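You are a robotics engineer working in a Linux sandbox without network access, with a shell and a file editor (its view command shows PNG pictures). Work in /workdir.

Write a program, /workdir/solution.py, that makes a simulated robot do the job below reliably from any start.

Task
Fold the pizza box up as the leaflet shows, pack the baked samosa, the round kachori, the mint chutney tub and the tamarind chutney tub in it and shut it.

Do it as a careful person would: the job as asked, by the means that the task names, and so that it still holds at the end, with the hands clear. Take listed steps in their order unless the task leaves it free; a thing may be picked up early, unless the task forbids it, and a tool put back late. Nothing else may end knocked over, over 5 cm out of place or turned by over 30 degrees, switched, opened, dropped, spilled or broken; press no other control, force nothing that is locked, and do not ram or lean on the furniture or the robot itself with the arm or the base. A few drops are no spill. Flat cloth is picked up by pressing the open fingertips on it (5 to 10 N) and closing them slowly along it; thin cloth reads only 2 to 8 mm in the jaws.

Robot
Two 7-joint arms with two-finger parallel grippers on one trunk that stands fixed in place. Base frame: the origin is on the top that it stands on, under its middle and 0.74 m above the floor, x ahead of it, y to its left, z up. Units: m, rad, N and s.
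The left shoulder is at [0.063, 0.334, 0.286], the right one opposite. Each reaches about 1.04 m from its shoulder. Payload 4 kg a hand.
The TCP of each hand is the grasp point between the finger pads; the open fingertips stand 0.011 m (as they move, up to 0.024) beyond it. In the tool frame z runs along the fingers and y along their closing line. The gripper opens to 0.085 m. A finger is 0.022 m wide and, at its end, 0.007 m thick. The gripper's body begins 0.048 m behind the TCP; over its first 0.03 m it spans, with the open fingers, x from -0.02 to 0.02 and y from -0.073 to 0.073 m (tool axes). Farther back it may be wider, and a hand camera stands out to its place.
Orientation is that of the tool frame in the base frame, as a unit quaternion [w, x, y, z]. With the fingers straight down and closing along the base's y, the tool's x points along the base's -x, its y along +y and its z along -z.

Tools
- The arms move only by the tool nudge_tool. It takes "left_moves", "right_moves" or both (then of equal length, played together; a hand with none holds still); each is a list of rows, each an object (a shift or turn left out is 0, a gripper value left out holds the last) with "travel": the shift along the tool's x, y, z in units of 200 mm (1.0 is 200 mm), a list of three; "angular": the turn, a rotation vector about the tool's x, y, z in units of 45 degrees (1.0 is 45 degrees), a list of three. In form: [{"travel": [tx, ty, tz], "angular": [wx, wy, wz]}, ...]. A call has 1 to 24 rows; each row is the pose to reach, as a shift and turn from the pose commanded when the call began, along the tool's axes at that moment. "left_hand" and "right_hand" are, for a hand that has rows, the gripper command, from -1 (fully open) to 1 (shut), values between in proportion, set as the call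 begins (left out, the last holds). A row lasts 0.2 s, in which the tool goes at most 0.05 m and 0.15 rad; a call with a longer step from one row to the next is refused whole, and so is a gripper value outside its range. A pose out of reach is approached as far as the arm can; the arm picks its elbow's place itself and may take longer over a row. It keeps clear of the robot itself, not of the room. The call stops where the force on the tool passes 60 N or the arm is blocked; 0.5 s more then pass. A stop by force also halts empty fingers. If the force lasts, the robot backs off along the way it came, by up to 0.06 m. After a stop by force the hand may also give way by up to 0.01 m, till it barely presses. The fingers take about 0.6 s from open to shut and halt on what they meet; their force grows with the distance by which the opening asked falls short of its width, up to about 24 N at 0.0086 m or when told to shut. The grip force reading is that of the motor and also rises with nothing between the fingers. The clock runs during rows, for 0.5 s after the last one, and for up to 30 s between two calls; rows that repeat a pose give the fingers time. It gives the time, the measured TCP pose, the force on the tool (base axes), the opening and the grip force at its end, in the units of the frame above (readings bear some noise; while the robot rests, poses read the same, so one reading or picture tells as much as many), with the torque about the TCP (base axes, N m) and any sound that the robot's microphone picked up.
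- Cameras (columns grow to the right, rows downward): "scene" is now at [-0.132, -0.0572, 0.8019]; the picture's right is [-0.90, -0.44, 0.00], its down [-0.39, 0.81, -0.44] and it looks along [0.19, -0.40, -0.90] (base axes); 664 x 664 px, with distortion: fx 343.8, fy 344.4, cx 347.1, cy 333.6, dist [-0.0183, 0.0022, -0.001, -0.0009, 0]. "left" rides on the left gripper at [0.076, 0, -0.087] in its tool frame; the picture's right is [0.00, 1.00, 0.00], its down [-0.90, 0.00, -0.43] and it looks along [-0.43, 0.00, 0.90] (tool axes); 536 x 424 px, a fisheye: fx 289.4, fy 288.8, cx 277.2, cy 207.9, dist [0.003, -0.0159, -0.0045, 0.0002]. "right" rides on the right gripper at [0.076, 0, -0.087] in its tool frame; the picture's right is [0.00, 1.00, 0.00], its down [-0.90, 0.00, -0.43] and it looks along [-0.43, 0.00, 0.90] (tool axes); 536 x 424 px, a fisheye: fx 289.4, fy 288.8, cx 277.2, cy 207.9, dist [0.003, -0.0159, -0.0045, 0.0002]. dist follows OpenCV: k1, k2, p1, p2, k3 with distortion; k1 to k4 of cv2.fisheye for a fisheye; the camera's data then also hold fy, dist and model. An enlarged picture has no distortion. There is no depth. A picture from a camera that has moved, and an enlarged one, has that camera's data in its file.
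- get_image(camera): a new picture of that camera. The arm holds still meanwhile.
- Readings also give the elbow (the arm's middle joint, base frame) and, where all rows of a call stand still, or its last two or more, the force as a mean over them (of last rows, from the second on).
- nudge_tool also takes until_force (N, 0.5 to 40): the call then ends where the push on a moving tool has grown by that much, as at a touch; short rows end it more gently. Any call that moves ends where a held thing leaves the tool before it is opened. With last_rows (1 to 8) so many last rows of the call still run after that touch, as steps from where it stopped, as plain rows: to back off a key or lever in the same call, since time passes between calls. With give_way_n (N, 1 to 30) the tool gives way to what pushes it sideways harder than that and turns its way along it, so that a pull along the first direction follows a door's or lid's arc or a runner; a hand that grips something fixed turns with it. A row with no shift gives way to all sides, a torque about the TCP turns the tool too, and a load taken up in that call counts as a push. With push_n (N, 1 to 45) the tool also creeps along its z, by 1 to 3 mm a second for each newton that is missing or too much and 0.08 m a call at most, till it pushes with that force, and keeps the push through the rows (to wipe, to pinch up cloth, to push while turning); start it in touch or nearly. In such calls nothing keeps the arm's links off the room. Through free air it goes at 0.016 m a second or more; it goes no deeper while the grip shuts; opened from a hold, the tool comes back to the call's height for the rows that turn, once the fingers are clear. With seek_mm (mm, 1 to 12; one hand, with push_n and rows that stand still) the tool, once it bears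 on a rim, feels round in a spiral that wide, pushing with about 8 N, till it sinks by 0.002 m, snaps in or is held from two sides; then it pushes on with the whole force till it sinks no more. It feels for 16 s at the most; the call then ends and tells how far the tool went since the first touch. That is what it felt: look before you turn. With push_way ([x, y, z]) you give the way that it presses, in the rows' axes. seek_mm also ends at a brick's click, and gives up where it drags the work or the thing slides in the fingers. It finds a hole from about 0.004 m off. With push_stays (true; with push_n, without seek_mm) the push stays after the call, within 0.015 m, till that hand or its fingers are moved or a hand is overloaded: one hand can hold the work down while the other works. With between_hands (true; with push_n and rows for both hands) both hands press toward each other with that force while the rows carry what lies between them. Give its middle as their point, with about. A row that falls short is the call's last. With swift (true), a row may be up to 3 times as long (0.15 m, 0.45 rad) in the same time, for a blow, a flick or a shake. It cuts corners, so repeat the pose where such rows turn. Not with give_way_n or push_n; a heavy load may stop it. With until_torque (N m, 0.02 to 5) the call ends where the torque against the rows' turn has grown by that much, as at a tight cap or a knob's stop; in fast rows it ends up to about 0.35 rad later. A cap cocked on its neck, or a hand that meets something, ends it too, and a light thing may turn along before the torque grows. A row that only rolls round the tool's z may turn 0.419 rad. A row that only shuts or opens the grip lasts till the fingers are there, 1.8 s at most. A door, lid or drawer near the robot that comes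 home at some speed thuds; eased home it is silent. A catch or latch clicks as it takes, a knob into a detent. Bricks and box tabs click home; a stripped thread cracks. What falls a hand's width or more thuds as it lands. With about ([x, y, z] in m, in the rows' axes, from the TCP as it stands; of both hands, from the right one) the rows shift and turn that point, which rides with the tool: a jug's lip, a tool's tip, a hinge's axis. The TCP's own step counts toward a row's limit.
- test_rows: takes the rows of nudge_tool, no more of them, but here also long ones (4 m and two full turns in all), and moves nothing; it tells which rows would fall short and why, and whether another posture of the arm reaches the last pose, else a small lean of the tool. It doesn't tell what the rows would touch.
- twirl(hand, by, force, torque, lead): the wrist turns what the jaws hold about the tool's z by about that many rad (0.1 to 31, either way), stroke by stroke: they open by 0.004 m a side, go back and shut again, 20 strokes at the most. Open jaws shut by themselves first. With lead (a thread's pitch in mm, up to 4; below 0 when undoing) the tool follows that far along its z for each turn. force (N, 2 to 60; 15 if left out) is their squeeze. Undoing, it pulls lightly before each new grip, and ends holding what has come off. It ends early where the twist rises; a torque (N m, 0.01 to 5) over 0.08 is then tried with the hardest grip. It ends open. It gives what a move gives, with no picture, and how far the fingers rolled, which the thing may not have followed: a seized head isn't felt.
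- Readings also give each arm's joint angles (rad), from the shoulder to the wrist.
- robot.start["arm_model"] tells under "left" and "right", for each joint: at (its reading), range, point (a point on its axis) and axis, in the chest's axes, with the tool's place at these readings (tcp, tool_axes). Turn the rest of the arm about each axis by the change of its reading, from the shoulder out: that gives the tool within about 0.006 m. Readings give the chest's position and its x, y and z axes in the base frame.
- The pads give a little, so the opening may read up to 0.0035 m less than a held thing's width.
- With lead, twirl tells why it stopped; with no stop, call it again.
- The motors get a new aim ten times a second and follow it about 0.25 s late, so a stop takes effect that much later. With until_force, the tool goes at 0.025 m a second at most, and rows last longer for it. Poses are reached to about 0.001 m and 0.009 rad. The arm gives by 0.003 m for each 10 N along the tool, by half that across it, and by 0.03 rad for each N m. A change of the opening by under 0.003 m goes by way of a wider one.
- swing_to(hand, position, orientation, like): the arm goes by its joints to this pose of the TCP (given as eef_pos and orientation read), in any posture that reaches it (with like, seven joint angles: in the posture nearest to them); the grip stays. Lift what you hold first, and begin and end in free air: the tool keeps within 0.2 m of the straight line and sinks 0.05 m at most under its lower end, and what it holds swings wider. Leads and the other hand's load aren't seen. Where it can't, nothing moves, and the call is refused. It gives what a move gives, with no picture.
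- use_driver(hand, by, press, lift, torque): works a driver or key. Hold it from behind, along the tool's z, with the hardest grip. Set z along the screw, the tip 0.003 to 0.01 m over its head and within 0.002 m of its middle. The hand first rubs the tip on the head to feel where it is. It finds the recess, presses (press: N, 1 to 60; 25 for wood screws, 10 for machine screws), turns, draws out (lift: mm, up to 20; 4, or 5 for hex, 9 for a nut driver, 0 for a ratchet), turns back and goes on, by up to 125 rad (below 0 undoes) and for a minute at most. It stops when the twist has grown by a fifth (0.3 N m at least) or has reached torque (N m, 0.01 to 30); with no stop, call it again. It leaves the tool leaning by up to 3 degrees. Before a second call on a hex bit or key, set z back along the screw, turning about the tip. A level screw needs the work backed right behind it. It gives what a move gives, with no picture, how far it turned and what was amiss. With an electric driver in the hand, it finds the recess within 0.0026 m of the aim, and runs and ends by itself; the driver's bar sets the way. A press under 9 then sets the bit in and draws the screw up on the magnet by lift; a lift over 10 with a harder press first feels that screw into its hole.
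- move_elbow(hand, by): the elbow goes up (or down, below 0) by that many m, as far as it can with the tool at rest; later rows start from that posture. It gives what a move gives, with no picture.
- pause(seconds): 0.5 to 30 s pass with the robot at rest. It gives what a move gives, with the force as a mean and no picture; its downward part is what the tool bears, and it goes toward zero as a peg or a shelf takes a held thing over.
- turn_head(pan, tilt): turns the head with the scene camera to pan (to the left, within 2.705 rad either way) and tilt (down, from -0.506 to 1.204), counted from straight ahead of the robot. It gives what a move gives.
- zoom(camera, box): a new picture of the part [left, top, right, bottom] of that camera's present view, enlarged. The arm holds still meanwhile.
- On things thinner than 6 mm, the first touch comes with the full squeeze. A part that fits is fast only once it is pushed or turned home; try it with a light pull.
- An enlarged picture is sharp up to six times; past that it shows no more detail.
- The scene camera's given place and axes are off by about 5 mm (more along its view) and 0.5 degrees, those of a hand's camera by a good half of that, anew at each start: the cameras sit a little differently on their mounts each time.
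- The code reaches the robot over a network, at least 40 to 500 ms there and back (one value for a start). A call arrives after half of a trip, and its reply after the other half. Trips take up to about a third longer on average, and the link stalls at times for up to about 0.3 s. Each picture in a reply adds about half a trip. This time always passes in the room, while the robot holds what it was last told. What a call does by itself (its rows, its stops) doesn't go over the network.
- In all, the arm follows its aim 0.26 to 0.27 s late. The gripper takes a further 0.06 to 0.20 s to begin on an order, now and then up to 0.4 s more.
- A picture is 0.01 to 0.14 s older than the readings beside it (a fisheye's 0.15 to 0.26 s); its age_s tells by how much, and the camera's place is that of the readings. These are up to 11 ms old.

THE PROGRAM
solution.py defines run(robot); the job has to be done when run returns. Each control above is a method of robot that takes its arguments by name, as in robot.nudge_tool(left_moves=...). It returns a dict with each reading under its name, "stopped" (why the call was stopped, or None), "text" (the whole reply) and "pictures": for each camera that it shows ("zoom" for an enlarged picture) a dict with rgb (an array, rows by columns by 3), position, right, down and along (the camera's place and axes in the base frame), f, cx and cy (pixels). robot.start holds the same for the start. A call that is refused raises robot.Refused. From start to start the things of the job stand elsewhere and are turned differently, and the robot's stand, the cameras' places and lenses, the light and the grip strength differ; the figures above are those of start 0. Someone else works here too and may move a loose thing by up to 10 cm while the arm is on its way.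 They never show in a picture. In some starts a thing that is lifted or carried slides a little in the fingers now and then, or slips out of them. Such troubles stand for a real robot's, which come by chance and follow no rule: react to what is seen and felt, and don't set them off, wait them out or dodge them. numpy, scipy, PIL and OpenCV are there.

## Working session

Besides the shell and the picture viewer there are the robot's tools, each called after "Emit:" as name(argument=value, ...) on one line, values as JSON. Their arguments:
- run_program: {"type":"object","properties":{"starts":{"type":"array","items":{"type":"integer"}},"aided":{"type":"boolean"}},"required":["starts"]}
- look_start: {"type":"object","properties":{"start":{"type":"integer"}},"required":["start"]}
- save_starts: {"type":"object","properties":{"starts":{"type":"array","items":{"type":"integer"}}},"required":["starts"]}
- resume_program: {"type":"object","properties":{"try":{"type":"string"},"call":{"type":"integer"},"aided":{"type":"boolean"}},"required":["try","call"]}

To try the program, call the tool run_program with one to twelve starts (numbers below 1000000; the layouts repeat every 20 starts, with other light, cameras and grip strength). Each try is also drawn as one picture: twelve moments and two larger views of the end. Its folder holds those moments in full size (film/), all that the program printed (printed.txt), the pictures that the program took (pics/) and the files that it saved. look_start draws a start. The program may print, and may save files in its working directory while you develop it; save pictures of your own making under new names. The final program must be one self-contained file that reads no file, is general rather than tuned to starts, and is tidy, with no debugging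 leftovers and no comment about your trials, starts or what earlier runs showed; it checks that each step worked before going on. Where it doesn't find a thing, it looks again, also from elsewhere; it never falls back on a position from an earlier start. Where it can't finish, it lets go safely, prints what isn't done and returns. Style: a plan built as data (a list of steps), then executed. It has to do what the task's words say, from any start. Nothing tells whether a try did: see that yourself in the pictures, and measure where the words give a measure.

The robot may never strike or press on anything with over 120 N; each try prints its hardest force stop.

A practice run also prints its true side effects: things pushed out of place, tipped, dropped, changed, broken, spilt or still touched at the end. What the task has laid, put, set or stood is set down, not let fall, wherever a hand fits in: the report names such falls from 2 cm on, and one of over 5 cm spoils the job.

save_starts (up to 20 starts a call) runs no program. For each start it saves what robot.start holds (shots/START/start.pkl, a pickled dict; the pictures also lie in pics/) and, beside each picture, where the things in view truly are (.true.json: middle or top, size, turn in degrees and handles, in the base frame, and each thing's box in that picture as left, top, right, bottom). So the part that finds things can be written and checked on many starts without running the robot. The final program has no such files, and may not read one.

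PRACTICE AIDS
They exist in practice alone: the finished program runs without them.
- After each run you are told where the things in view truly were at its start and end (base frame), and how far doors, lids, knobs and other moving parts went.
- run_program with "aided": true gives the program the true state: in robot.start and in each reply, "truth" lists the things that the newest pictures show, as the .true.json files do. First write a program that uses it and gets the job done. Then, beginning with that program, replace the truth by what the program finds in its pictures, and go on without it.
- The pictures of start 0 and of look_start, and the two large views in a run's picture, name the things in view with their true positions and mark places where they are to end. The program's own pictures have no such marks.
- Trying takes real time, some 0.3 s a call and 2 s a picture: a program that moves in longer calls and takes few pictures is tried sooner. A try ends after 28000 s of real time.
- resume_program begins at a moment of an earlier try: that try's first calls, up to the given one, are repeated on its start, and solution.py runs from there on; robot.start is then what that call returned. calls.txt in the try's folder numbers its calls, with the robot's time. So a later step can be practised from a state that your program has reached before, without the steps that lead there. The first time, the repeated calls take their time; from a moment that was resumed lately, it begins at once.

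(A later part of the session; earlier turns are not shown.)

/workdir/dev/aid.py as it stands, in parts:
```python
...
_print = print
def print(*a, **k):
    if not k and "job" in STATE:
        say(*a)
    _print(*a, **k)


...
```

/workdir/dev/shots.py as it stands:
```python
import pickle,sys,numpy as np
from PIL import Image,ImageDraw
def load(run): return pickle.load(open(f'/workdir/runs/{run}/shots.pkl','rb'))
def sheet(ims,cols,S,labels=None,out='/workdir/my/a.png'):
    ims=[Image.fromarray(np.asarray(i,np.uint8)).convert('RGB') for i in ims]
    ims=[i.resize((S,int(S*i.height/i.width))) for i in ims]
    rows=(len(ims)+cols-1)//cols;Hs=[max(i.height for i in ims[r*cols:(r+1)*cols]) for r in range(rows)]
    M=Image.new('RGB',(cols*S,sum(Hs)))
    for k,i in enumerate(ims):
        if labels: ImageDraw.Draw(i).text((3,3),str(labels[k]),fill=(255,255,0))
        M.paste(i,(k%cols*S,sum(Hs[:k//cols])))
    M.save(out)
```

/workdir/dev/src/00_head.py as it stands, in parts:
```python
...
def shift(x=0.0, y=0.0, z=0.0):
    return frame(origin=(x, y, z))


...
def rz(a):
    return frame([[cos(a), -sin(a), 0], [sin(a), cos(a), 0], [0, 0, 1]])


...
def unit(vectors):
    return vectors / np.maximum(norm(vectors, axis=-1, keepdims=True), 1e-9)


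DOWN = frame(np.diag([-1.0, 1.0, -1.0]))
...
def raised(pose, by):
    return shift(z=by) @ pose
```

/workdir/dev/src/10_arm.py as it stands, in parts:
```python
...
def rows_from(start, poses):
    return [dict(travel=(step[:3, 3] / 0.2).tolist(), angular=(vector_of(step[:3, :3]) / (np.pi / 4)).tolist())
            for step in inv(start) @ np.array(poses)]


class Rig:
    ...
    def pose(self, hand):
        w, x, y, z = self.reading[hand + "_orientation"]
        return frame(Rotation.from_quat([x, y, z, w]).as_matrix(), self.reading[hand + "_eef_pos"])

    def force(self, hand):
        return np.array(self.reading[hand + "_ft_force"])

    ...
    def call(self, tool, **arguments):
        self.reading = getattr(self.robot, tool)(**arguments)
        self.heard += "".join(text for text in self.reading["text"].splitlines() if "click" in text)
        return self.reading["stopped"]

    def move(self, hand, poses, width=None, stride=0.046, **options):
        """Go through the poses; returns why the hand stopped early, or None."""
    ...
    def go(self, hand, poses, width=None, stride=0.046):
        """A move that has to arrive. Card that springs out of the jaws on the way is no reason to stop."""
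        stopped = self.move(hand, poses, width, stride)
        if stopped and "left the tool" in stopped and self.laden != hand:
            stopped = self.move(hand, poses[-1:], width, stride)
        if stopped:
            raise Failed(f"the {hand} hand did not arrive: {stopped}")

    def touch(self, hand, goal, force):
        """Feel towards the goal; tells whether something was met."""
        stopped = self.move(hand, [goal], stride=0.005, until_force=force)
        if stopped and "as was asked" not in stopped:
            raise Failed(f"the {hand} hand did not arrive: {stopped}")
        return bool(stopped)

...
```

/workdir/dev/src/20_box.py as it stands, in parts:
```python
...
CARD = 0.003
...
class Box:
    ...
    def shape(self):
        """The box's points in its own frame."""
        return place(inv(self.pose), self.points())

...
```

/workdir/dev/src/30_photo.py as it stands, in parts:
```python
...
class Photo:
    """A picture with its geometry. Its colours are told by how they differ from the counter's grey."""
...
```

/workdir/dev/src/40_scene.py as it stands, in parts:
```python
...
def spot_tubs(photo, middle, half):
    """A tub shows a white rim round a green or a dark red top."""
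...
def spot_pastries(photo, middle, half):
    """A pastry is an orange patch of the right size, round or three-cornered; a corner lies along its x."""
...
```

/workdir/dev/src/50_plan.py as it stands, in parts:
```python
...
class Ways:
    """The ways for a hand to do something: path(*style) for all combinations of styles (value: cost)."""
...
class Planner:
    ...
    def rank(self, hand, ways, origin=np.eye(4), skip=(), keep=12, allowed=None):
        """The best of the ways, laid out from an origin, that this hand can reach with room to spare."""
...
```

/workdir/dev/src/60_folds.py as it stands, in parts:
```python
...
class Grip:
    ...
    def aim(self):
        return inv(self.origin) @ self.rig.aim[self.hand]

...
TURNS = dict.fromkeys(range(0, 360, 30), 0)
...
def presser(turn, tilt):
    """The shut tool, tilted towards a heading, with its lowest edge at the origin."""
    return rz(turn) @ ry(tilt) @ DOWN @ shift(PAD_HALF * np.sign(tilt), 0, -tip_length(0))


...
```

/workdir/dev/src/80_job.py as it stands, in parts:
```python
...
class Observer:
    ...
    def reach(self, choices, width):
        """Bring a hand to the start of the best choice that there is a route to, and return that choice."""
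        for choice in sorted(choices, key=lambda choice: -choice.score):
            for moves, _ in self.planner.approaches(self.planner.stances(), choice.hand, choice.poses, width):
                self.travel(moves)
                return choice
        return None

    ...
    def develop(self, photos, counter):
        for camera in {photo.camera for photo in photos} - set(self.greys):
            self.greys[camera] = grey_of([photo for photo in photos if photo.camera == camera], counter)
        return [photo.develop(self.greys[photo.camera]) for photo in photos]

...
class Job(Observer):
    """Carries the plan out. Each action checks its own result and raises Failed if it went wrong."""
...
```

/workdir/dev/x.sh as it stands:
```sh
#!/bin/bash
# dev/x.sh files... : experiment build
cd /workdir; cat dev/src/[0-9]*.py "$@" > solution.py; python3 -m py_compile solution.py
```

```bash
cd /workdir; cat > dev/e21.py <<'EOF'

def run(robot):
    job = Job(robot); rig = job.rig
    def show(tag): _print(tag, round(rig.reading["time_s"],1), "L", rig.pose("left")[:3,3].round(4), rig.force("left"), "R", rig.force("right"), (rig.reading["stopped"] or "")[:70], [l[:120] for l in rig.reading["text"].splitlines() if not l.startswith(("left_", "right_", "time_s", "chest", "head", "stops so")) and "joints allow" not in l])
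    rig.go("right", [raised(rig.aim["right"], 0.05)], 0.0)
    rig.go("right", [shift(0.25, -0.85, 0.34) @ DOWN])
    rig.go("left", [raised(rig.aim["left"], 0.02)], 0.0)
    spot = shift(0.22, -0.53, CARD) @ rz(-168) @ presser(270, 37)
    rig.go("left", [raised(spot, 0.3)])
    rig.go("left", [raised(spot, 0.02), raised(spot, 0.01)], stride=0.03)
    rig.go("left", [raised(spot, -0.003)], stride=0.005); show("landed")
    way = (rig.aim["left"][:3, :3].T @ (0, 0, -1)).tolist()
    still = [dict(travel=[0, 0, 0], angular=[0, 0, 0])]
    rig.call("nudge_tool", left_moves=still * 10, push_n=40, push_way=way, push_stays=True); show("push")
    rig.call("pause", seconds=1); show("pause")
    rig.go("right", [raised(rig.aim["right"], -0.03)]); show("right moved")
    rig.call("nudge_tool", left_moves=still * 24, push_n=40, push_way=way, push_stays=True); show("push again")
    rig.call("pause", seconds=3); show("pause")
    rig.move("right", [shift(0.30, -0.8, 0.02) @ DOWN, shift(0.30, -0.8, 0.04) @ DOWN], stride=0.04); show("right low")
    rig.touch("right", shift(0.30, -0.8, 0.015) @ DOWN, 5); show("right touched")
    rig.go("right", [raised(rig.aim["right"], 0.2)]); show("right up")
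    rig.call("nudge_tool", left_moves=rows_from(np.eye(4), [shift(*-0.002 * np.array(way))])); show("left 2mm up")
    rig.call("nudge_tool", left_moves=rows_from(np.eye(4), [shift(*-0.02 * np.array(way))])); show("left 20mm up")
    rig.call("nudge_tool", left_moves=rows_from(np.eye(4), [shift(*-0.04 * np.array(way))])); show("left 40mm up")
    rig.aim["left"] = rig.pose("left")
    rig.go("left", [raised(spot, 0.01), raised(spot, -0.02)], stride=0.005); show("20 deep")
    for d in (0.025, 0.029, 0.032, 0.035, 0.038, 0.041, 0.044, 0.047, 0.05):
        if rig.move("left", [raised(spot, -d)]): show("stop %f" % d); break
        show(d)
    rig.move("left", [raised(spot, 0.1)])
EOF
dev/x.sh dev/aid.py dev/e21.py; for s in 105 114 106 107 111 119 100; do echo == $s; grep -v "TRUE off.* tilt 0 *[a-z=0-9 -]*$" runs/040_start$s/story.txt | sed 's/np.float64//g; s/; the commanded.*//' | cut -c1-200 | head -$([ $s = 111 ] && echo 42 || echo 24); done
```

```text
== 105
[58s] survey (0.205,-0.785,162) 
        TRUE off [2.4 0.9] -0.4 tilt 0  bs:7mm
[58s] snacks {'tct': '(0.303,-0.328,0)', 'mct': '(0.194,-0.337,0)', 'bs': '(0.199,-0.505,-0)', 'rk': '(0.290,-0.450,52)'} edge -0.415 [-1.     0.009  0.   ]
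[58s] schedule cpu 22: 1 legs (0.301,-0.459,162) ls,rs,lfe,rfe,lbe,rbe | 4 legs (0.293,-0.613,-13) fw | 1 legs (0.282,-0.514,-20) lbe,rbe,bw,rw,f | 1 legs (0.293,-0.670,-21) lw | 1 legs (0.338,-0.393,
[58s] transfer tamarind chutney tub (0.303,-0.328,0) to (0.010,-0.180,0)
[119s]   set down (0.008,-0.179,0) true [0.008, -0.18, 0.016] 0
[119s] transfer mint chutney tub (0.191,-0.337,0) to (0.070,-0.120,0)
[180s]   set down (0.071,-0.119,0) true [0.07, -0.12, 0.016] 0
[180s] transfer baked samosa (0.199,-0.505,-0) to (-0.080,-0.240,0)
[180s] Setback: no hand can move the baked samosa
[220s]   look agree 0.99 cpu 0.1 pics 20 (0.202,-0.786,162) 
        TRUE off [ 0.7 -0.5] -0.4 tilt 0  bs:7mm
[220s] schedule cpu 28: 1 legs (0.269,-0.581,162) ls,rs,rfe,lbe,rbe | 1 legs (0.257,-0.579,-165) lfe | 3 legs (0.223,-0.575,-21) fw,lbe | 1 legs (0.271,-0.463,-31) rbe,bw,rw,f | 1 legs (0.301,-0.599,-
[220s] transfer baked samosa (0.199,-0.505,-0) to (-0.110,-0.300,0)
[264s] Setback: there is no way for the baked samosa
[280s]   look agree 1.00 cpu 0.1 pics 23 (0.202,-0.786,162) 
        TRUE off [-0.2 -0.7] -0.4 tilt 0  bs:9mm
[280s] schedule cpu 18: 1 legs (0.316,-0.545,162) ls,rs,rfe,lbe,rbe | 1 legs (0.316,-0.563,-158) lfe | 1 legs (0.345,-0.362,154) fw,lbe,rbe,bw,lw,f | 1 legs (0.326,-0.314,165) rw,bs,rk,mct,tct,l
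[280s] transfer baked samosa (0.202,-0.502,0) to (-0.080,-0.240,0)
[280s] Setback: no hand can move the baked samosa
[314s]   look agree 1.00 cpu 0.1 pics 25 (0.203,-0.786,162) 
        TRUE off [ 1.1 -0.5] -0.4 tilt 0  bs:9mm
[314s] schedule cpu 14: 1 legs (0.320,-0.521,162) ls,rs,rfe,lbe,rbe | 1 legs (0.323,-0.532,-165) lfe | 3 legs (0.276,-0.469,-47) fw,lbe,rbe,bw | 1 legs (0.240,-0.465,-36) rw,f | 1 legs (0.205,-0.538,-
[314s] transfer baked samosa (0.202,-0.502,0) to (-0.110,-0.300,0)
== 114
[58s] survey (0.155,-0.718,-174) 
        TRUE off [-1.2 -2.6] 0.3 tilt 0  bs:7mm
[58s] snacks {'tct': '(0.346,-0.451,0)', 'mct': '(0.349,-0.613,0)', 'rk': '(0.218,-0.265,59)', 'bs': '(0.250,-0.459,-25)'} edge -0.425 [-1. -0. -0.]
[58s] schedule cpu 14: 1 legs (0.241,-0.586,-174) ls,rs,lfe,lbe,rbe | 1 legs (0.292,-0.567,160) rfe | 1 legs (0.288,-0.522,-100) fw,lbe,rbe | 1 legs (0.241,-0.462,-40) bw,lw,rw,f,bs,rk,mct,tct,l
[58s] transfer tamarind chutney tub (0.346,-0.451,0) to (-0.080,-0.330,0)
[58s] Setback: no hand can move the tamarind chutney tub
[95s]   look agree 1.00 cpu 0.1 pics 16 (0.155,-0.718,-174) 
        TRUE off [-1.5 -3. ] 0.3 tilt 0  bs:7mm
[95s] schedule cpu 10: 1 legs (0.303,-0.612,-174) ls,rs,lbe,rbe | 1 legs (0.334,-0.532,-177) lfe,rfe | 1 legs (0.244,-0.496,-48) fw,lbe,rbe,bw | 1 legs (0.238,-0.488,-42) lw,rw,f,bs,rk,mct,tct,l
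[95s] transfer tamarind chutney tub (0.346,-0.451,0) to (-0.080,-0.330,0)
[95s] Setback: no hand can move the tamarind chutney tub
[130s]   look agree 1.00 cpu 0.1 pics 18 (0.155,-0.718,-174) 
        TRUE off [-1.2 -3. ] 0.3 tilt 0  bs:7mm
[130s] schedule cpu 18: 1 legs (0.294,-0.549,-174) ls,rs,lfe,lbe,rbe | 1 legs (0.336,-0.538,171) rfe | 1 legs (0.291,-0.461,-28) fw,lbe,rbe,bw,rw,f | 1 legs (0.230,-0.456,-44) lw,bs,rk,mct,tct,l
[130s] transfer tamarind chutney tub (0.346,-0.451,0) to (-0.050,-0.270,0)
[130s] Setback: no hand can move the tamarind chutney tub
[164s]   look agree 1.00 cpu 0.1 pics 20 (0.155,-0.718,-174) 
        TRUE off [-1.2 -3. ] 0.3 tilt 0  bs:7mm
[164s] schedule cpu 14: 1 legs (0.242,-0.663,-174) ls,rs | 1 legs (0.265,-0.572,-176) lfe,lbe,rbe | 1 legs (0.290,-0.563,161) rfe | 1 legs (0.369,-0.354,153) fw,lbe,rbe,bw,lw,f | 1 legs (0.363,-0.298,
[164s] transfer tamarind chutney tub (0.346,-0.451,0) to (0.070,-0.210,0)
[202s]   set down (0.074,-0.208,0) true [0.071, -0.208, 0.016] 0
[202s] transfer mint chutney tub (0.352,-0.611,0) to (-0.020,-0.180,0)
[272s]   set down (-0.018,-0.178,0) true [-0.02, -0.18, 0.016] 0
[272s] transfer baked samosa (0.253,-0.463,-26) to (-0.050,-0.300,0)
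== 106
[45s] survey (0.227,-0.203,40) 
        TRUE off [-0.3 -3. ] -0.1 tilt 0  bs:6mm
[45s] snacks {'tct': '(0.438,-0.359,0)', 'mct': '(0.192,-0.512,0)', 'rk': '(0.313,-0.431,-23)', 'bs': '(0.397,-0.585,54)'} edge -0.255 [0.713 0.701 0.   ]
[45s] schedule cpu 16: 1 legs (0.321,-0.333,40) ls,rs,lfe,rfe,rbe | 1 legs (0.382,-0.434,114) lbe,fw,lbe | 1 legs (0.468,-0.421,119) rbe,bw,lw,f | 1 legs (0.330,-0.327,170) rw,bs,rk,mct,tct,l
[45s] transfer tamarind chutney tub (0.438,-0.359,0) to (0.670,-0.330,0)
[89s]   set down (0.672,-0.329,0) true [0.673, -0.332, 0.016] 0
[89s] transfer mint chutney tub (0.192,-0.512,0) to (0.640,-0.540,0)
[115s]   set down (0.639,-0.538,0) true [0.643, -0.538, 0.016] 0
[115s] transfer round kachori (0.311,-0.431,49) to (0.700,-0.420,0)
[141s]   set down (0.701,-0.421,-5) true [0.7, -0.425, 0.014] 0
[141s] transfer baked samosa (0.397,-0.585,54) to (0.730,-0.540,0)
[205s]   set down (0.729,-0.543,-30) true [0.736, -0.549, 0.013] 0
[205s] slide to (0.321,-0.333,40)
[213s] Setback: the box is not where it was
[223s]   look agree 0.94 cpu 0.1 pics 22 (0.228,-0.206,40) 
        TRUE off [1.4 0.2] -0.0 tilt 0  bs:9mm
[223s] schedule cpu 11: 1 legs (0.317,-0.326,40) ls,rs,lfe,rfe,rbe | 1 legs (0.412,-0.458,125) lbe,fw,lbe,rbe,bw | 1 legs (0.435,-0.412,122) lw,f | 2 legs (0.304,-0.333,179) rw,bs,rk,mct,tct,l
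[223s] slide to (0.317,-0.326,40)
[260s]   look agree 1.00 cpu 0.1 pics 24 (0.308,-0.320,40) 
        TRUE off [-0.2  2.5] -0.0 tilt 0  bs:9mm
[297s] calibrate 4 pics (0.306,-0.318,40) 
        TRUE off [-0.  -0.4] -0.3 tilt 0  bs:9mm
[297s] fold left side worker right (0.03, -24, 0, 1) 0.027 holder (((0.04), 0), 30, 27) 0.044 cpu 0.6
[353s]   look agree 1.00 cpu 0.4 pics 31 (0.309,-0.316,41) ls=94 lfe=-44 lbe=-42
== 107
[49s] survey (0.182,-0.153,169) 
[49s] snacks {'tct': '(0.320,0.191,0)', 'mct': '(0.129,0.217,0)', 'bs': '(0.141,0.122,54)', 'rk': '(0.350,0.091,-46)'} edge -0.415 [-1. -0. -0.]
[49s] schedule cpu 18: 1 legs (0.263,-0.181,169) ls,rs,lfe,rfe | 1 legs (0.285,-0.198,-167) lbe,rbe | 1 legs (0.350,-0.153,-177) fw,lbe,rbe,bw,lw,rw,f,bs,rk,mct,tct,l
[49s] transfer baked samosa (0.141,0.122,54) to (0.190,0.150,0)
[95s]   set down (0.196,0.150,60) true [0.199, 0.144, 0.013] 0
[95s] slide to (0.263,-0.181,169)
[118s]   look agree 1.00 cpu 0.2 pics 19 (0.272,-0.187,167) 
        TRUE off [ 0.2 -2.6] -0.0 tilt 0  tct:41mm bs:7mm
[167s] calibrate 4 pics (0.271,-0.184,167) 
        TRUE off [-0.9 -0.1] -0.0 tilt 0  tct:41mm bs:7mm
[167s] Setback: the hands have no room to fold the left side
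[184s]   look agree 0.99 cpu 0.1 pics 25 (0.271,-0.183,167) 
        TRUE off [-1.1  0.4] -0.1 tilt 0  tct:41mm bs:7mm
[184s] schedule cpu 10: 1 legs (0.312,-0.177,167) ls,rs,lfe,rfe,lbe | 1 legs (0.351,-0.171,-164) rbe,fw,lbe,rbe,bw | 1 legs (0.358,-0.167,-178) lw,rw,f,bs,rk,mct,tct,l
[184s] slide to (0.312,-0.177,167)
[205s]   look agree 1.00 cpu 0.1 pics 28 (0.316,-0.179,167) 
        TRUE off [-0.9  0.4] 0.3 tilt 0  tct:41mm bs:7mm
[205s] fold left side worker right (0, -12, 0, 1) 0.041 holder (((0.04), 0), 0, 37) 0.042 cpu 0.6
[257s]   look agree 1.00 cpu 0.4 pics 31 (0.315,-0.180,167) ls=96 lfe=-47 lbe=-44
        TRUE off [-0.7 -0.4] 0.3 tilt 0 ls=96 lbe=-45 tct:41mm bs:7mm
[257s] fold right side worker right (-0.03, 12, 0, 1) 0.031 holder (((-0.01), 0), 210, 37) 0.023 cpu 0.4
[322s]   look agree 1.00 cpu 0.7 pics 34 (0.317,-0.179,167) rs=94 rfe=-44 rbe=-43 ls=96 lfe=-47 lbe=-45
        TRUE off [-0.8  1.4] 0.4 tilt 0 rs=95 rfe=-44 rbe=-44 ls=96 lfe=-45 lbe=-45 tct:41mm bs:7mm
[322s] enough
== 111
[55s] survey (0.239,0.261,1) 
        TRUE off [-6.2  0.3] 0.4 tilt 0  mct:6mm rk:6mm bs:13mm
[55s] snacks {'tct': '(0.208,-0.101,0)', 'mct': '(0.116,-0.048,0)', 'rk': '(0.154,-0.201,-47)', 'bs': '(0.133,0.084,53)'} edge -0.065 [1.    0.017 0.   ]
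[55s] schedule cpu 30: 1 legs (0.264,-0.049,1) ls,rs,rfe | 1 legs (0.279,-0.126,32) lfe,lbe,rbe,fw,lbe,rbe | 1 legs (0.294,-0.105,10) bw,f | 1 legs (0.353,-0.226,39) lw,rw,bs,rk,mct,tct,l
[55s] transfer tamarind chutney tub (0.208,-0.101,0) to (0.520,-0.150,0)
[113s]   set down (0.521,-0.151,0) true [0.521, -0.147, 0.016] 0
[113s] transfer mint chutney tub (0.116,-0.048,0) to (0.010,-0.180,0)
[135s]   set down (0.009,-0.181,0) true [0.005, -0.18, 0.016] 0
[135s] transfer round kachori (0.154,-0.201,-47) to (0.280,-0.420,0)
[182s]   set down (0.280,-0.420,0) true [0.276, -0.425, 0.014] 0
[182s] transfer baked samosa (0.123,0.080,53) to (0.490,-0.390,0)
[207s]   set down (0.497,-0.391,-59) true [0.492, -0.395, 0.013] 0
[207s] slide to (0.264,-0.049,1)
[224s]   look agree 1.00 cpu 0.1 pics 27 (0.244,0.114,1) 
        TRUE off [3.8 2.8] 0.3 tilt 0  mct:8mm rk:6mm bs:7mm
[243s]   look agree 0.99 cpu 0.1 pics 30 (0.271,-0.046,2) 
        TRUE off [-5.2  0.4] 0.4 tilt 0  tct:6mm mct:9mm bs:8mm
[275s] calibrate 4 pics (0.267,-0.046,2) 
        TRUE off [-0.9  0.5] -0.2 tilt 0  tct:6mm mct:9mm bs:8mm
[275s] fold left side worker left (0.06, 0, 0, 1) 0.030 holder (((0.04), 0), 330, 27) 0.038 cpu 0.9
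[322s]   look agree 1.00 cpu 0.6 pics 37 (0.268,-0.047,3) ls=95 lfe=-46 lbe=-43
        TRUE off [-1.1  0.8] -0.5 tilt 0 ls=95 lbe=-44 mct:8mm bs:8mm
[322s] Setback: the hands have no room to fold the right side
[344s]   look agree 1.00 cpu 0.2 pics 39 (0.269,-0.046,3) ls=95 lfe=-46 lbe=-43
        TRUE off [-1.5  0.4] -0.6 tilt 0 ls=95 lbe=-44 mct:9mm bs:8mm
[344s] schedule cpu 23: 1 legs (0.289,-0.148,25) rs,lfe,rfe,lbe | 1 legs (0.288,-0.211,21) rbe,fw,lbe,rbe | 1 legs (0.347,-0.323,15) bw,lw,f | 1 legs (0.337,-0.287,32) rw,bs,rk,mct,tct,l
[344s] transfer tamarind chutney tub (0.521,-0.144,0) to (0.550,-0.270,0)
[399s]   set down (0.549,-0.269,0) true [0.549, -0.27, 0.016] 0
[399s] transfer round kachori (0.276,-0.420,29) to (0.340,-0.510,0)
[443s] Setback: the round kachori is not where it was seen
[448s]   look agree 1.00 cpu 0.1 pics 51 (0.269,-0.047,3) ls=94 lfe=-44 lbe=-42
        TRUE off [-1.6  0.8] -0.6 tilt 0 ls=95 lfe=-44 lbe=-44 mct:9mm bs:8mm
[448s] schedule cpu 8: 2 legs (0.311,-0.215,38) rs,lfe,rfe,lbe,rbe,fw,lbe,rbe | 1 legs (0.314,-0.362,9) bw,lw,rw,f,bs,rk,mct,tct,l
[448s] transfer tamarind chutney tub (0.552,-0.266,0) to (0.490,-0.510,0)
[484s]   set down (0.492,-0.508,0) true [0.492, -0.51, 0.016] 0
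[484s] transfer round kachori (0.277,-0.425,17) to (0.280,-0.570,0)
[521s]   set down (0.280,-0.570,0) true [0.28, -0.568, 0.014] 0
[521s] transfer baked samosa (0.497,-0.389,-58) to (0.550,-0.390,0)
[545s]   set down (0.546,-0.387,-46) true [0.54, -0.388, 0.013] 0
[545s] slide to (0.283,-0.143,34)
[560s]   look agree 0.98 cpu 0.1 pics 62 (0.280,-0.143,34) ls=90 lfe=-45 lbe=-44
        TRUE off [0.5 1.2] -0.3 tilt 0 ls=90 lfe=-44 lbe=-44 tct:43mm mct:9mm bs:7mm
== 119
[36s] survey (0.205,-0.196,45) 
        TRUE off [-2.6  0.1] 0.6 tilt 0  bs:7mm
[36s] snacks {'tct': '(0.383,-0.488,0)', 'bs': '(0.212,-0.503,-15)', 'rk': '(0.309,-0.454,59)', 'mct': '(0.316,-0.561,0)'} edge -0.265 [0.707 0.707 0.   ]
[36s] schedule cpu 11: 1 legs (0.326,-0.365,45) ls,rs,lfe,rfe,rbe | 2 legs (0.471,-0.402,108) lbe,fw,lbe | 1 legs (0.472,-0.418,122) rbe,bw,lw,f | 2 legs (0.276,-0.252,-172) rw,bs,rk,mct,tct,l
[36s] transfer tamarind chutney tub (0.383,-0.488,0) to (0.640,-0.540,0)
[70s]   set down (0.639,-0.538,0) true [0.639, -0.54, 0.016] 0
[70s] transfer baked samosa (0.212,-0.503,-15) to (0.730,-0.510,0)
[104s]   set down (0.736,-0.514,16) true [0.742, -0.513, 0.013] 0
[104s] transfer round kachori (0.309,-0.452,46) to (0.160,0.150,0)
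[140s]   set down (0.160,0.150,-19) true [0.158, 0.15, 0.014] 0
[140s] transfer mint chutney tub (0.316,-0.560,0) to (0.760,-0.300,0)
[171s]   set down (0.759,-0.301,0) true [0.758, -0.301, 0.016] 0
[171s] slide to (0.326,-0.365,45)
[184s] Setback: the box is not where it was
[191s]   look agree 0.92 cpu 0.1 pics 22 (0.204,-0.199,46) 
        TRUE off [-0.1  1.7] 0.4 tilt 0  bs:6mm
[191s] schedule cpu 19: 1 legs (0.303,-0.312,46) ls,rs,lfe,rfe,rbe | 3 legs (0.267,-0.568,-14) lbe,fw,lbe | 1 legs (0.290,-0.535,0) rbe | 1 legs (0.316,-0.521,12) bw,rw | 1 legs (0.362,-0.635,-8) lw,f
[191s] slide to (0.303,-0.312,46)
[228s]   look agree 0.97 cpu 0.2 pics 24 (0.281,-0.292,45) 
        TRUE off [-0.   1.7] 0.5 tilt 0  tct:24mm bs:6mm
[238s]   look agree 0.99 cpu 0.1 pics 27 (0.302,-0.313,45) 
        TRUE off [0.9 1.3] 0.5 tilt 0  tct:24mm bs:6mm
[270s] calibrate 4 pics (0.302,-0.310,45) 
        TRUE off [-0.6 -0.1] 0.3 tilt 0  tct:24mm bs:6mm
== 100
[56s] survey (0.185,-0.681,-174) 
        TRUE off [1.3 0.9] 0.2 tilt 0  bs:6mm
[56s] snacks {'mct': '(0.259,-0.265,0)', 'tct': '(0.235,-0.347,0)', 'bs': '(0.190,-0.442,49)', 'rk': '(0.323,-0.358,-40)'} edge -0.415 [-1. -0. -0.]
[56s] schedule cpu 20: 1 legs (0.238,-0.580,-174) ls,rs,lfe,lbe,rbe | 1 legs (0.299,-0.570,166) rfe | 1 legs (0.295,-0.526,-95) fw,lbe,rbe | 1 legs (0.229,-0.522,-42) bw,lw,rw,f | 1 legs (0.218,-0.423
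[56s] transfer tamarind chutney tub (0.235,-0.347,0) to (0.070,-0.180,0)
[106s]   set down (0.071,-0.179,0) true [0.072, -0.178, 0.016] 0
[106s] transfer baked samosa (0.189,-0.443,49) to (-0.050,-0.270,0)
[106s] Setback: no hand can move the baked samosa
[147s]   look agree 0.99 cpu 0.1 pics 18 (0.184,-0.681,-174) 
        TRUE off [0.4 0.5] 0.2 tilt 0  bs:6mm
[147s] schedule cpu 20: 1 legs (0.212,-0.535,-174) ls,rs,lfe,lbe,rbe | 1 legs (0.293,-0.575,162) rfe | 1 legs (0.357,-0.418,115) fw,lbe | 1 legs (0.319,-0.390,144) rbe,bw,lw,f | 1 legs (0.337,-0.315,1
[147s] transfer baked samosa (0.189,-0.443,49) to (-0.020,-0.180,0)
[205s]   set down (-0.020,-0.180,0) true [-0.011, -0.176, 0.013] 0
[205s] transfer round kachori (0.323,-0.358,-40) to (0.340,-0.180,0)
[230s]   set down (0.340,-0.179,-51) true [0.342, -0.178, 0.014] 0
[230s] slide to (0.212,-0.535,-174)
[245s]   look agree 1.00 cpu 0.1 pics 25 (0.213,-0.552,-175) 
        TRUE off [0.8 0.3] -0.2 tilt 0  tct:44mm bs:10mm
[256s]   look agree 1.00 cpu 0.1 pics 28 (0.213,-0.535,-175) 
        TRUE off [1.  1.2] -0.2 tilt 0  tct:44mm bs:10mm
[277s] calibrate 3 pics (0.212,-0.536,-174) 
        TRUE off [-0.3  0.4] -0.5 tilt 0  tct:44mm bs:10mm
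[277s] fold left side worker right (-0.03, 12, 0, -1) 0.035 holder (((0.04), -0.03), 240, 46) 0.031 cpu 0.7
[292s] STOP nudge_tool left stopped in row 2 (left hand): the arm was blocked
```

Emit:
run_program(starts=[101], aided=true)

```text
start 101: the program crashed; ended at 9 s after 4 calls; force stops 0; side effects: none; picture: runs/041_start101/film.png
truly, at the start (base frame, m): pizza box middle [0.2, -0.533, 0.002], turned -168.0 degrees; baked samosa middle [0.17, -0.098, 0.013], turned 115.0 degrees; pizza box inside top [0.2, -0.534, 0.003], turned -168.0 degrees; round kachori middle [0.019, -0.104, 0.014], turned -154.0 degrees; mint chutney tub middle [0.116, -0.201, 0.016], turned -94.0 degrees; tamarind chutney tub middle [0.283, -0.161, 0.016], turned -174.0 degrees; rose kulfi cone middle [0.19, 0.04, 0.056], turned 90.0 degrees; pizza box left back ear middle [0.339, -0.628, 0.002], turned to 0.0 degrees (shut 90.0, open 0.0); mango kulfi cone middle [0.19, 0.105, 0.056], turned 90.0 degrees; pink cone lid middle [0.295, 0.125, 0.01], turned 90.0 degrees; pizza box left side middle [0.314, -0.509, 0.002], turned to 0.0 degrees (shut 90.0, open 0.0); pizza box left lid wing middle [0.353, -0.749, 0.002], turned to 0.0 degrees (shut 90.0, open 0.0); chocolate kulfi cone middle [0.19, 0.17, 0.056], turned 90.0 degrees; pizza box back wall middle [0.224, -0.652, 0.002], turned to -0.0 degrees (shut 90.0, open 0.0); brown cone lid middle [0.295, 0.215, 0.01], turned 90.0 degrees; cone holder middle [0.19, 0.17, 0.026], turned 90.0 degrees
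truly, at the end (base frame, m): pizza box middle [0.2, -0.533, 0.002], turned -168.0 degrees; baked samosa middle [0.17, -0.098, 0.013], turned 115.0 degrees; pizza box inside top [0.2, -0.534, 0.003], turned -168.0 degrees; round kachori middle [0.019, -0.104, 0.014], turned -154.0 degrees; mint chutney tub middle [0.116, -0.201, 0.016], turned -94.0 degrees; tamarind chutney tub middle [0.283, -0.161, 0.016], turned -174.0 degrees; pizza box front wall middle [0.175, -0.413, 0.002], turned to -0.0 degrees (shut 90.0, open 0.0); pizza box left front ear middle [0.29, -0.389, 0.002], turned to -0.0 degrees (shut 90.0, open 0.0); pizza box left side middle [0.314, -0.509, 0.002], turned to 0.0 degrees (shut 90.0, open 0.0); pizza box wall top middle [0.169, -0.384, 0.002], turned to -0.0 degrees (shut 90.0, open 0.0); pizza box lid flap middle [0.27, -0.877, 0.002], turned to 0.0 degrees (shut 90.0, open 0.0); pizza box inner wall middle [0.164, -0.357, 0.002], turned to 0.0 degrees (shut 90.0, open 0.0); pizza box lid middle [0.248, -0.767, 0.002], turned to 0.0 degrees (shut 90.0, open 0.0); pizza box right lid wing middle [0.143, -0.792, 0.002], turned to 0.0 degrees (shut 90.0, open 0.0); pizza box left lid wing middle [0.353, -0.749, 0.002], turned to 0.0 degrees (shut 90.0, open 0.0); pizza box right front ear middle [0.06, -0.436, 0.002], turned to -0.0 degrees (shut 90.0, open 0.0)
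truly, parts that move: pizza box left back ear turns from 90 (shut) to 0 (open) degrees: 0 at the start, 0 to 0 on the way, 0 at the end; pizza box left side turns from 90 (shut) to 0 (open) degrees: 0 at the start, 0 to 0 on the way, 0 at the end; pizza box left lid wing turns from 90 (shut) to 0 (open) degrees: 0 at the start, 0 to 0 on the way, 0 at the end; pizza box back wall turns from 90 (shut) to 0 (open) degrees: -0 at the start, -0 to -0 on the way, -0 at the end; pizza box lid flap turns from 90 (shut) to 0 (open) degrees: 0 at the start, 0 to 0 on the way, 0 at the end; pizza box lid turns from 90 (shut) to 0 (open) degrees: 0 at the start, 0 to 0 on the way, 0 at the end; pizza box right lid wing turns from 90 (shut) to 0 (open) degrees: 0 at the start, 0 to 0 on the way, 0 at the end; pizza box front wall turns from 90 (shut) to 0 (open) degrees: -0 at the start, -0 to -0 on the way, -0 at the end
Traceback (most recent call last):
  File "solution.py", line 2215, in run
    rig.go("left", [raised(spot, 0.3)])
    ~~~~~~^^^^^^^^^^^^^^^^^^^^^^^^^^^^^
  File "solution.py", line 303, in go
    raise Failed(f"the {hand} hand did not arrive: {stopped}")
<run_path>.Failed: the left hand did not arrive: out of reach
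```

```bash
cd /workdir; python3 - <<'EOF'
s=open('dev/e21.py').read()
a=s.index('    spot = shift(0.22'); b=s.index('    rig.go("left", [raised(spot, 0.02)')
s=s[:a]+'''    ways = Ways(lambda turn, tilt: [shift(0.25, -0.5, CARD + z) @ presser(turn, tilt) for z in (0.2, 0)], [TURNS, {37: 0}])
    spot = job.reach(job.planner.rank("left", ways), 0.0).poses[1]
'''+s[b:]
open('dev/e21.py','w').write(s)
EOF
dev/x.sh dev/aid.py dev/e21.py
```

```text
(no output)
```

Emit:
run_program(starts=[101], aided=true)

```text
start 101: the program ran to its end; ended at 48 s after 25 calls; force stops 0; side effects: none; picture: runs/042_start101/film.png
truly, at the start (base frame, m): pizza box middle [0.2, -0.533, 0.002], turned -168.0 degrees; baked samosa middle [0.17, -0.098, 0.013], turned 115.0 degrees; pizza box inside top [0.2, -0.534, 0.003], turned -168.0 degrees; round kachori middle [0.019, -0.104, 0.014], turned -154.0 degrees; mint chutney tub middle [0.116, -0.201, 0.016], turned -94.0 degrees; tamarind chutney tub middle [0.283, -0.161, 0.016], turned -174.0 degrees; rose kulfi cone middle [0.19, 0.04, 0.056], turned 90.0 degrees; pizza box left back ear middle [0.339, -0.628, 0.002], turned to 0.0 degrees (shut 90.0, open 0.0); mango kulfi cone middle [0.19, 0.105, 0.056], turned 90.0 degrees; pink cone lid middle [0.295, 0.125, 0.01], turned 90.0 degrees; pizza box left side middle [0.314, -0.509, 0.002], turned to 0.0 degrees (shut 90.0, open 0.0); pizza box left lid wing middle [0.353, -0.749, 0.002], turned to 0.0 degrees (shut 90.0, open 0.0); chocolate kulfi cone middle [0.19, 0.17, 0.056], turned 90.0 degrees; pizza box back wall middle [0.224, -0.652, 0.002], turned to -0.0 degrees (shut 90.0, open 0.0); brown cone lid middle [0.295, 0.215,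 0.01], turned 90.0 degrees; cone holder middle [0.19, 0.17, 0.026], turned 90.0 degrees
truly, at the end (base frame, m): pizza box middle [0.207, -0.56, 0.002], turned -169.0 degrees; baked samosa middle [0.17, -0.098, 0.013], turned 115.0 degrees; pizza box inside top [0.207, -0.562, 0.003], turned -169.0 degrees; round kachori middle [0.019, -0.104, 0.014], turned -154.0 degrees; mint chutney tub middle [0.116, -0.201, 0.016], turned -94.0 degrees; tamarind chutney tub middle [0.283, -0.161, 0.016], turned -174.0 degrees; pizza box left side middle [0.322, -0.537, 0.002], turned to 0.1 degrees (shut 90.0, open 0.0); pizza box front wall middle [0.183, -0.44, 0.002], turned to 0.0 degrees (shut 90.0, open 0.0); pizza box left front ear middle [0.298, -0.417, 0.002], turned to 0.0 degrees (shut 90.0, open 0.0); pizza box wall top middle [0.178, -0.412, 0.002], turned to -0.0 degrees (shut 90.0, open 0.0); pizza box inner wall middle [0.172, -0.384, 0.002], turned to -0.0 degrees (shut 90.0, open 0.0); pizza box right side middle [0.092, -0.583, 0.002], turned to 0.1 degrees (shut 90.0, open 0.0); pizza box right front ear middle [0.068, -0.463, 0.002], turned to 0.0 degrees (shut 90.0, open 0.0); pizza box back wall middle [0.231, -0.68, 0.002], turned to 0.0 degrees (shut 90.0, open 0.0); pizza box left back ear middle [0.345, -0.657, 0.002], turned to 0.1 degrees (shut 90.0, open 0.0); pizza box lid middle [0.253, -0.795, 0.002], turned to -0.0 degrees (shut 90.0, open 0.0)
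truly, parts that move: pizza box left back ear turns from 90 (shut) to 0 (open) degrees: 0 at the start, 0 to 0.1 on the way, 0.1 at the end; pizza box left side turns from 90 (shut) to 0 (open) degrees: 0 at the start, 0 to 0.1 on the way, 0.1 at the end; pizza box left lid wing turns from 90 (shut) to 0 (open) degrees: 0 at the start, 0 to 0.2 on the way, 0.2 at the end; pizza box back wall turns from 90 (shut) to 0 (open) degrees: -0 at the start, -0 to -0 on the way, 0 at the end; pizza box lid flap turns from 90 (shut) to 0 (open) degrees: 0 at the start, 0 to 0.4 on the way, 0.4 at the end; pizza box lid turns from 90 (shut) to 0 (open) degrees: 0 at the start, 0 to 0 on the way, -0 at the end; pizza box right lid wing turns from 90 (shut) to 0 (open) degrees: 0 at the start, 0 to 0 on the way, 0 at the end; pizza box front wall turns from 90 (shut) to 0 (open) degrees: -0 at the start, -0 to -0 on the way, 0 at the end
landed 12.4 L [ 0.25  -0.495  0.029] [-0.4  0.5  1.3] R [ 0.1  0.7 -0.2]  []
push 15.8 L [ 0.253 -0.502  0.029] [0.6 1.2 2.3] R [-0.1  0.1 -0.1] stopped in row 10 (left hand): the arm was blocked; the commanded pose ['stopped in row 10 (left hand): the arm was blocked; the commanded pose is now the measured one']
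pause 17.4 L [ 0.253 -0.503  0.028] [-0.4 -0.8  2.6] R [-0.6  0.7  0.1]  []
right moved 18.6 L [ 0.253 -0.503  0.028] [0.6 1.  3.2] R [-0.1 -0.3 -0.3]  []
push again 24.5 L [ 0.256 -0.514  0.028] [0.4 0.7 2.6] R [ 0.  -0.3 -0.5] stopped in row 24 (left hand): the arm was blocked; the commanded pose ['stopped in row 24 (left hand): the arm was blocked; the commanded pose is now the measured one']
pause 28.2 L [ 0.256 -0.514  0.028] [-0.6  0.2  1.6] R [-0.2 -0.3 -0.9]  []
right low 30.6 L [ 0.256 -0.514  0.028] [-0.5 -0.3  2.3] R [ 1.  -0.2  0.3]  []
right touched 32.2 L [ 0.256 -0.514  0.028] [ 0.2 -0.9  1. ] R [-0.8  0.6  0.8] stopped in row 5 (right hand): the force on the tool changed by as muc ['stopped in row 5 (right hand): the force on the tool changed by as much as was asked; the commanded pose now lies on the']
right up 33.9 L [ 0.256 -0.514  0.028] [0.6 0.2 0.4] R [ 0.8  0.5 -0.7]  []
left 2mm up 34.7 L [ 0.256 -0.514  0.03 ] [-0.3  0.1 -1.1] R [-0.2  0.8 -0.5]  []
left 20mm up 35.7 L [ 0.255 -0.513  0.049] [ 0.  -0.5  0.6] R [ 0.2 -0.2  0.4]  []
left 40mm up 36.6 L [ 0.254 -0.508  0.088] [ 0.1  1.  -2. ] R [ 0.2 -0.7  1.4]  []
20 deep 40.7 L [ 0.252 -0.499  0.028] [-1.5  5.4 16.6] R [ 0.9  0.  -1.1]  []
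0.025 41.5 L [ 0.252 -0.5    0.028] [-1.8  7.5 19.7] R [-0.4 -0.3  0. ]  []
0.029 42.4 L [ 0.252 -0.501  0.028] [-2.7  9.3 23.7] R [-1.  -0.1 -0.7]  []
0.032 43.3 L [ 0.252 -0.502  0.028] [-2.  10.8 28.4] R [-0.2 -0.9 -0.4]  []
0.035 44.2 L [ 0.253 -0.503  0.028] [-2.4 10.3 29.3] R [-0.6  0.1  0. ]  []
0.038 45.1 L [ 0.253 -0.503  0.028] [-3.4 11.6 31.5] R [ 0.5  0.2 -0.2]  []
stop 0.041000 46.5 L [ 0.253 -0.504  0.028] [0.1 0.7 0.8] R [ 0.7 -0.4  0. ] stopped in row 1 (left hand): the arm was blocked; the commanded pose  ['stopped in row 1 (left hand): the arm was blocked; the commanded pose is now the measured one']
```

```bash
cd /workdir; cut -c1-30 runs/042_start101/log.txt | grep rt | head -8 | tr '\n' '|'
cat dev/lay.py; cat > dev/dat.py <<'EOF'
# helpers for data.pkl of a run
from lay import *
def load_run(path):
    d=pickle.load(open(f'/workdir/runs/{path}/data.pkl','rb'))
    d['by']={p['n']:p for p in d['pics']}
    return d
def photo_n(d,n,fix=None):
    p=d['by'][n];pic=dict(p['picture'],rgb=cv2.imdecode(p['picture']['rgb'],1))
    return Photo(pic,p['camera'],p['robot'],p['fix'] if fix is None else fix).develop(d['greys'][p['camera']])
def rgb_n(d,n): return cv2.imdecode(d['by'][n]['picture']['rgb'],1)
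def sheet(ims,cols,name='a',scale=1):
    h=max(i.shape[0] for i in ims);w=max(i.shape[1] for i in ims);rows=-(-len(ims)//cols)
    S=np.zeros((rows*h,cols*w,3),np.uint8)
    for k,i in enumerate(ims): S[k//cols*h:k//cols*h+i.shape[0],k%cols*w:k%cols*w+i.shape[1]]=i
    cv2.imwrite(f'/workdir/my/{name}.png',cv2.resize(S,None,fx=scale,fy=scale,interpolation=cv2.INTER_AREA)[...,::-1])
EOF
cd dev; cat > t30.py <<'EOF'
from dat import *
# every snack sighting in every hand picture of the runs against the truth
import sys,glob
rows=[]
for path in sys.argv[1:]:
    d=load_run(path)
    for n,p in d['by'].items():
        if p['camera']=='scene' or n>45: continue
        ph=photo_n(d,n,d['fixes'][p['camera']]);eye=ph.mount[:3,3];win=eye+ph.mount[:3,2]*eye[2]*0.7
        for s in itertools.chain(spot_tubs(ph,win,0.33),spot_pastries(ph,win,0.33)):
            t=p['truth'].get(s.name);err=norm(s.pose[:2,3]-t['centre'][:2]) if t else 9
            other=min([(norm(s.pose[:2,3]-v['centre'][:2]),k) for k,v in p['truth'].items() if 'centre' in v])
            rows.append((path[-3:],n,s.name[:5],round(float(s.quality),2),round(float(unit(eye-s.pose[:3,3])[2]),2),round(1000*err),s.pose[:2,3].round(2),other[1]))
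pickle.dump(rows,open('/tmp/rows.pkl','wb'))
for nm in ('baked','round','mint ','tamar'):
    g=[r for r in rows if r[2]==nm and r[5]<15];b=[r for r in rows if r[2]==nm and r[5]>=15]
    print(nm,len(g),'quality pct',np.percentile([r[3] for r in g],[2,10,25,50]),'steep',np.percentile([r[4] for r in g],[2,10,50]),'bad',len(b))
    for r in b[:24]: print('    ',*r)
EOF
OMP_NUM_THREADS=1 python3 t30.py 040_start{100,101,102,105,106,107,108,111,114,119}
```

```text
1.1 rt1.7 nudge_ r n2  tip [ 4|3.3 rt3.2 nudge_ r n8  tip [ 2|4.7 rt2.0 nudge_ l n1  tip [37|9.1 rt6.8 nudge_ l n18  tip [ |11.2 rt4.0 nudge_ l n7  tip [ |12.4 rt2.1 nudge_ l n3  tip [ |15.8 rt9.1 nudge_ l n10  tip [|17.4 rt4.5 pause r n0  tip [ 2|# offline layouts: carved maps + true start poses
import sys,glob,pickle,time,json;sys.path.insert(0,'/workdir/dev')
import numpy as np
np.set_printoptions(precision=3,suppress=True,linewidth=220)
from shots import sheet
for f in sorted(glob.glob('/workdir/dev/src/[0-9]*.py')): exec(compile(open(f).read(),f,'exec'))
SC=pickle.load(open('/workdir/my/scenes.pkl','rb'))
LIKE={4:2,7:2,13:2,8:1,10:1,12:17,15:1,9:0,16:14,19:6}
class R: pass
def truth_of(st):
    return {t['name']:t for f in glob.glob(f'/workdir/shots/{st}/pics/*.true.json') for t in json.load(open(f))['things']}
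def layout(st):
    d=dict(SC[LIKE.get(st,st)]);sc=Scene();sc.__dict__.update(d);sc.box=Box(d['box']);sc.snacks=dict(d['snacks'])
    H=sc.heights.copy()
    if st in LIKE:
        T=truth_of(st);b=T['pizza box'];sc.box=Box(shift(*b['centre'][:2])@rz(b['yaw']))
        for n in SNACKS:
            if n in T: sc.snacks[n]=shift(*T[n]['centre'][:2])@rz(T[n].get('yaw',0))
            else: print('no truth for',n,st)
        H[sc.box.distance(GROUND)<0.02]=0
    sc.fill(H)
    r=R();r.start=pickle.load(open(f'/workdir/shots/{st%20}/start.pkl','rb'))
    return sc,Rig(r)
def px(p,k=3): return np.round(((np.asarray(p)[...,:2]-GROUND[0,0,:2])/CELL*k+1))[...,::-1].astype(np.int32)
def base_im(sc,k=3):
    im=cv2.applyColorMap(np.uint8(sc.heights/0.3*255),cv2.COLORMAP_JET)[...,::-1].copy();im[sc.heights==0]=(90,90,90)
    w=GROUND@sc.to_wall;im[w<sc.edge]=(20,20,20);im[w>sc.wall]=(230,230,230);im=cv2.resize(im,None,fx=k,fy=k,interpolation=cv2.INTER_NEAREST)
    for c in((0.06,0.33),(0.06,-0.33),(-0.03,0)): cv2.circle(im,tuple(px(c,k)),int(4.7*k),(255,255,255),1)
    return im
def draw_box(im,b,col,k=3):
    for pose,bd in zip(b.panels().values(),BORDERS): cv2.polylines(im,[px(place(pose,bd),k)],True,col,1)
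def draw_snacks(im,sn,k=3,fill=-1):
    for n,p in sn.items(): cv2.circle(im,tuple(px(p[:3,3],k)),int(2.7*k),{'b':(255,120,0),'r':(255,220,0),'m':(0,255,0),'t':(255,0,0)}[n[0]],fill)
SEQ=[(Side,'left side'),(Side,'right side')]+[(Ear,f'{s} {e} ear') for e in('front','back') for s in('left','right')]+[(Front,'front wall'),(FirmEar,'left back ear'),(FirmEar,'right back ear'),(Lid,'back wall'),(Wing,'left wing'),(Wing,'right wing'),(LidFlap,'flap'),(Shut,'lid')]
def folds():
    a={};out=[]
    for K,n in SEQ:
        f=K(n,a);out.append(f);a={**a,**f.outcomes[0]}
    return out
baked 48 quality pct [0.828 0.874 0.91  0.94 ] steep [0.696 0.751 0.865] bad 5
     100 4 baked 0.92 0.87 485 [0.17 0.05] pistachio kulfi cone
     100 19 baked 0.74 0.77 153 [ 0.32 -0.36] round kachori
     100 27 baked 0.71 0.84 338 [0.17 0.11] jamun kulfi cone
     100 33 baked 0.72 0.84 338 [0.17 0.11] jamun kulfi cone
     101 14 baked 0.88 0.88 343 [0.18 0.25] pistachio kulfi cone
round 44 quality pct [0.836 0.866 0.907 0.945] steep [0.7   0.766 0.89 ] bad 1
     101 18 round 0.92 0.95 885 [0.3  0.74] stick holder
mint  70 quality pct [0.625 0.957 1.    1.   ] steep [0.518 0.607 0.82 ] bad 123
     100 4 mint  0.37 0.77 174 [ 0.15 -0.13] mango kulfi cone
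     100 6 mint  0.3 0.85 454 [0.2  0.19] jamun kulfi cone
     100 8 mint  0.3 0.67 1192 [0.05 0.91] stick holder
     100 17 mint  0.71 0.63 911 [0.09 0.63] stick holder
     100 19 mint  0.42 0.58 17 [ 0.26 -0.25] mint chutney tub
     100 24 mint  0.68 0.63 911 [0.09 0.63] stick holder
     100 27 mint  0.67 0.63 911 [0.09 0.63] stick holder
     100 33 mint  0.49 0.63 912 [0.09 0.63] stick holder
     100 35 mint  0.51 0.63 913 [0.09 0.63] stick holder
     100 38 mint  0.37 0.92 21 [ 0.08 -0.07] mint chutney tub
     100 38 mint  0.41 0.53 300 [0.23 0.16] jamun kulfi cone
     100 38 mint  1.0 0.81 170 [ 0.23 -0.05] chocolate kulfi cone
     100 38 mint  0.5 0.77 201 [ 0.27 -0.05] pink cone lid
     100 40 mint  0.67 0.63 721 [0.09 0.63] stick holder
     101 5 mint  0.48 0.76 347 [0.15 0.14] chocolate kulfi cone
     101 6 mint  0.35 0.86 643 [0.17 0.44] freezer stand
     101 6 mint  0.31 0.91 609 [0.21 0.4 ] freezer stand
     101 8 mint  0.42 0.82 590 [0.2  0.38] jamun kulfi cone
     101 12 mint  0.34 0.78 18 [ 0.1 -0.2] mint chutney tub
     101 12 mint  0.33 0.94 464 [0.18 0.26] pistachio kulfi cone
     101 14 mint  0.32 0.86 704 [0.17 0.5 ] freezer stand
     101 14 mint  0.35 0.89 643 [0.17 0.44] freezer stand
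     101 16 mint  0.59 0.89 592 [0.2  0.38] jamun kulfi cone
     102 8 mint  0.41 0.89 482 [0.19 0.6 ] freezer stand
tamar 70 quality pct [0.811 0.975 1.    1.   ] steep [0.444 0.625 0.855] bad 350
     100 4 tamar 0.37 0.8 715 [0.2  0.37] freezer stand
     100 4 tamar 0.32 0.89 655 [0.28 0.31] freezer stand
     100 5 tamar 0.3 0.87 41 [ 0.27 -0.33] tamarind chutney tub
     100 6 tamar 0.38 0.73 1024 [0.15 0.67] bamboo stick
     100 6 tamar 0.39 0.89 698 [0.18 0.35] freezer stand
     100 6 tamar 0.3 0.95 674 [0.27 0.33] freezer stand
     100 7 tamar 0.31 0.93 42 [ 0.25 -0.31] tamarind chutney tub
     100 8 tamar 0.33 0.79 638 [0.28 0.29] freezer stand
     100 8 tamar 0.34 0.83 682 [0.28 0.33] freezer stand
     100 9 tamar 0.34 0.79 42 [ 0.25 -0.31] tamarind chutney tub
     100 9 tamar 0.35 0.85 41 [ 0.27 -0.37] tamarind chutney tub
     100 15 tamar 0.38 0.98 43 [ 0.24 -0.3 ] tamarind chutney tub
     100 16 tamar 0.85 0.88 155 [ 0.23 -0.18] rose kulfi cone
     100 17 tamar 0.31 0.87 521 [0.21 0.33] freezer stand
     100 20 tamar 0.41 0.8 43 [ 0.03 -0.18] baked samosa
     100 20 tamar 0.35 0.8 41 [ 0.05 -0.15] tamarind chutney tub
     100 20 tamar 0.43 0.58 100 [ 0.16 -0.14] rose kulfi cone
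     100 20 tamar 0.4 0.58 138 [ 0.16 -0.07] mango kulfi cone
     100 21 tamar 0.38 0.38 156 [ 0.11 -0.03] chocolate kulfi cone
     100 21 tamar 0.34 0.66 185 [ 0.25 -0.23] mint chutney tub
     100 22 tamar 0.36 0.49 45 [ 0.11 -0.2 ] tamarind chutney tub
     100 22 tamar 0.39 0.43 367 [0.24 0.15] jamun kulfi cone
     100 24 tamar 0.3 0.86 556 [0.21 0.36] bamboo stick
     100 32 tamar 0.4 0.48 556 [-0.17 -0.68] pizza box right back ear
```

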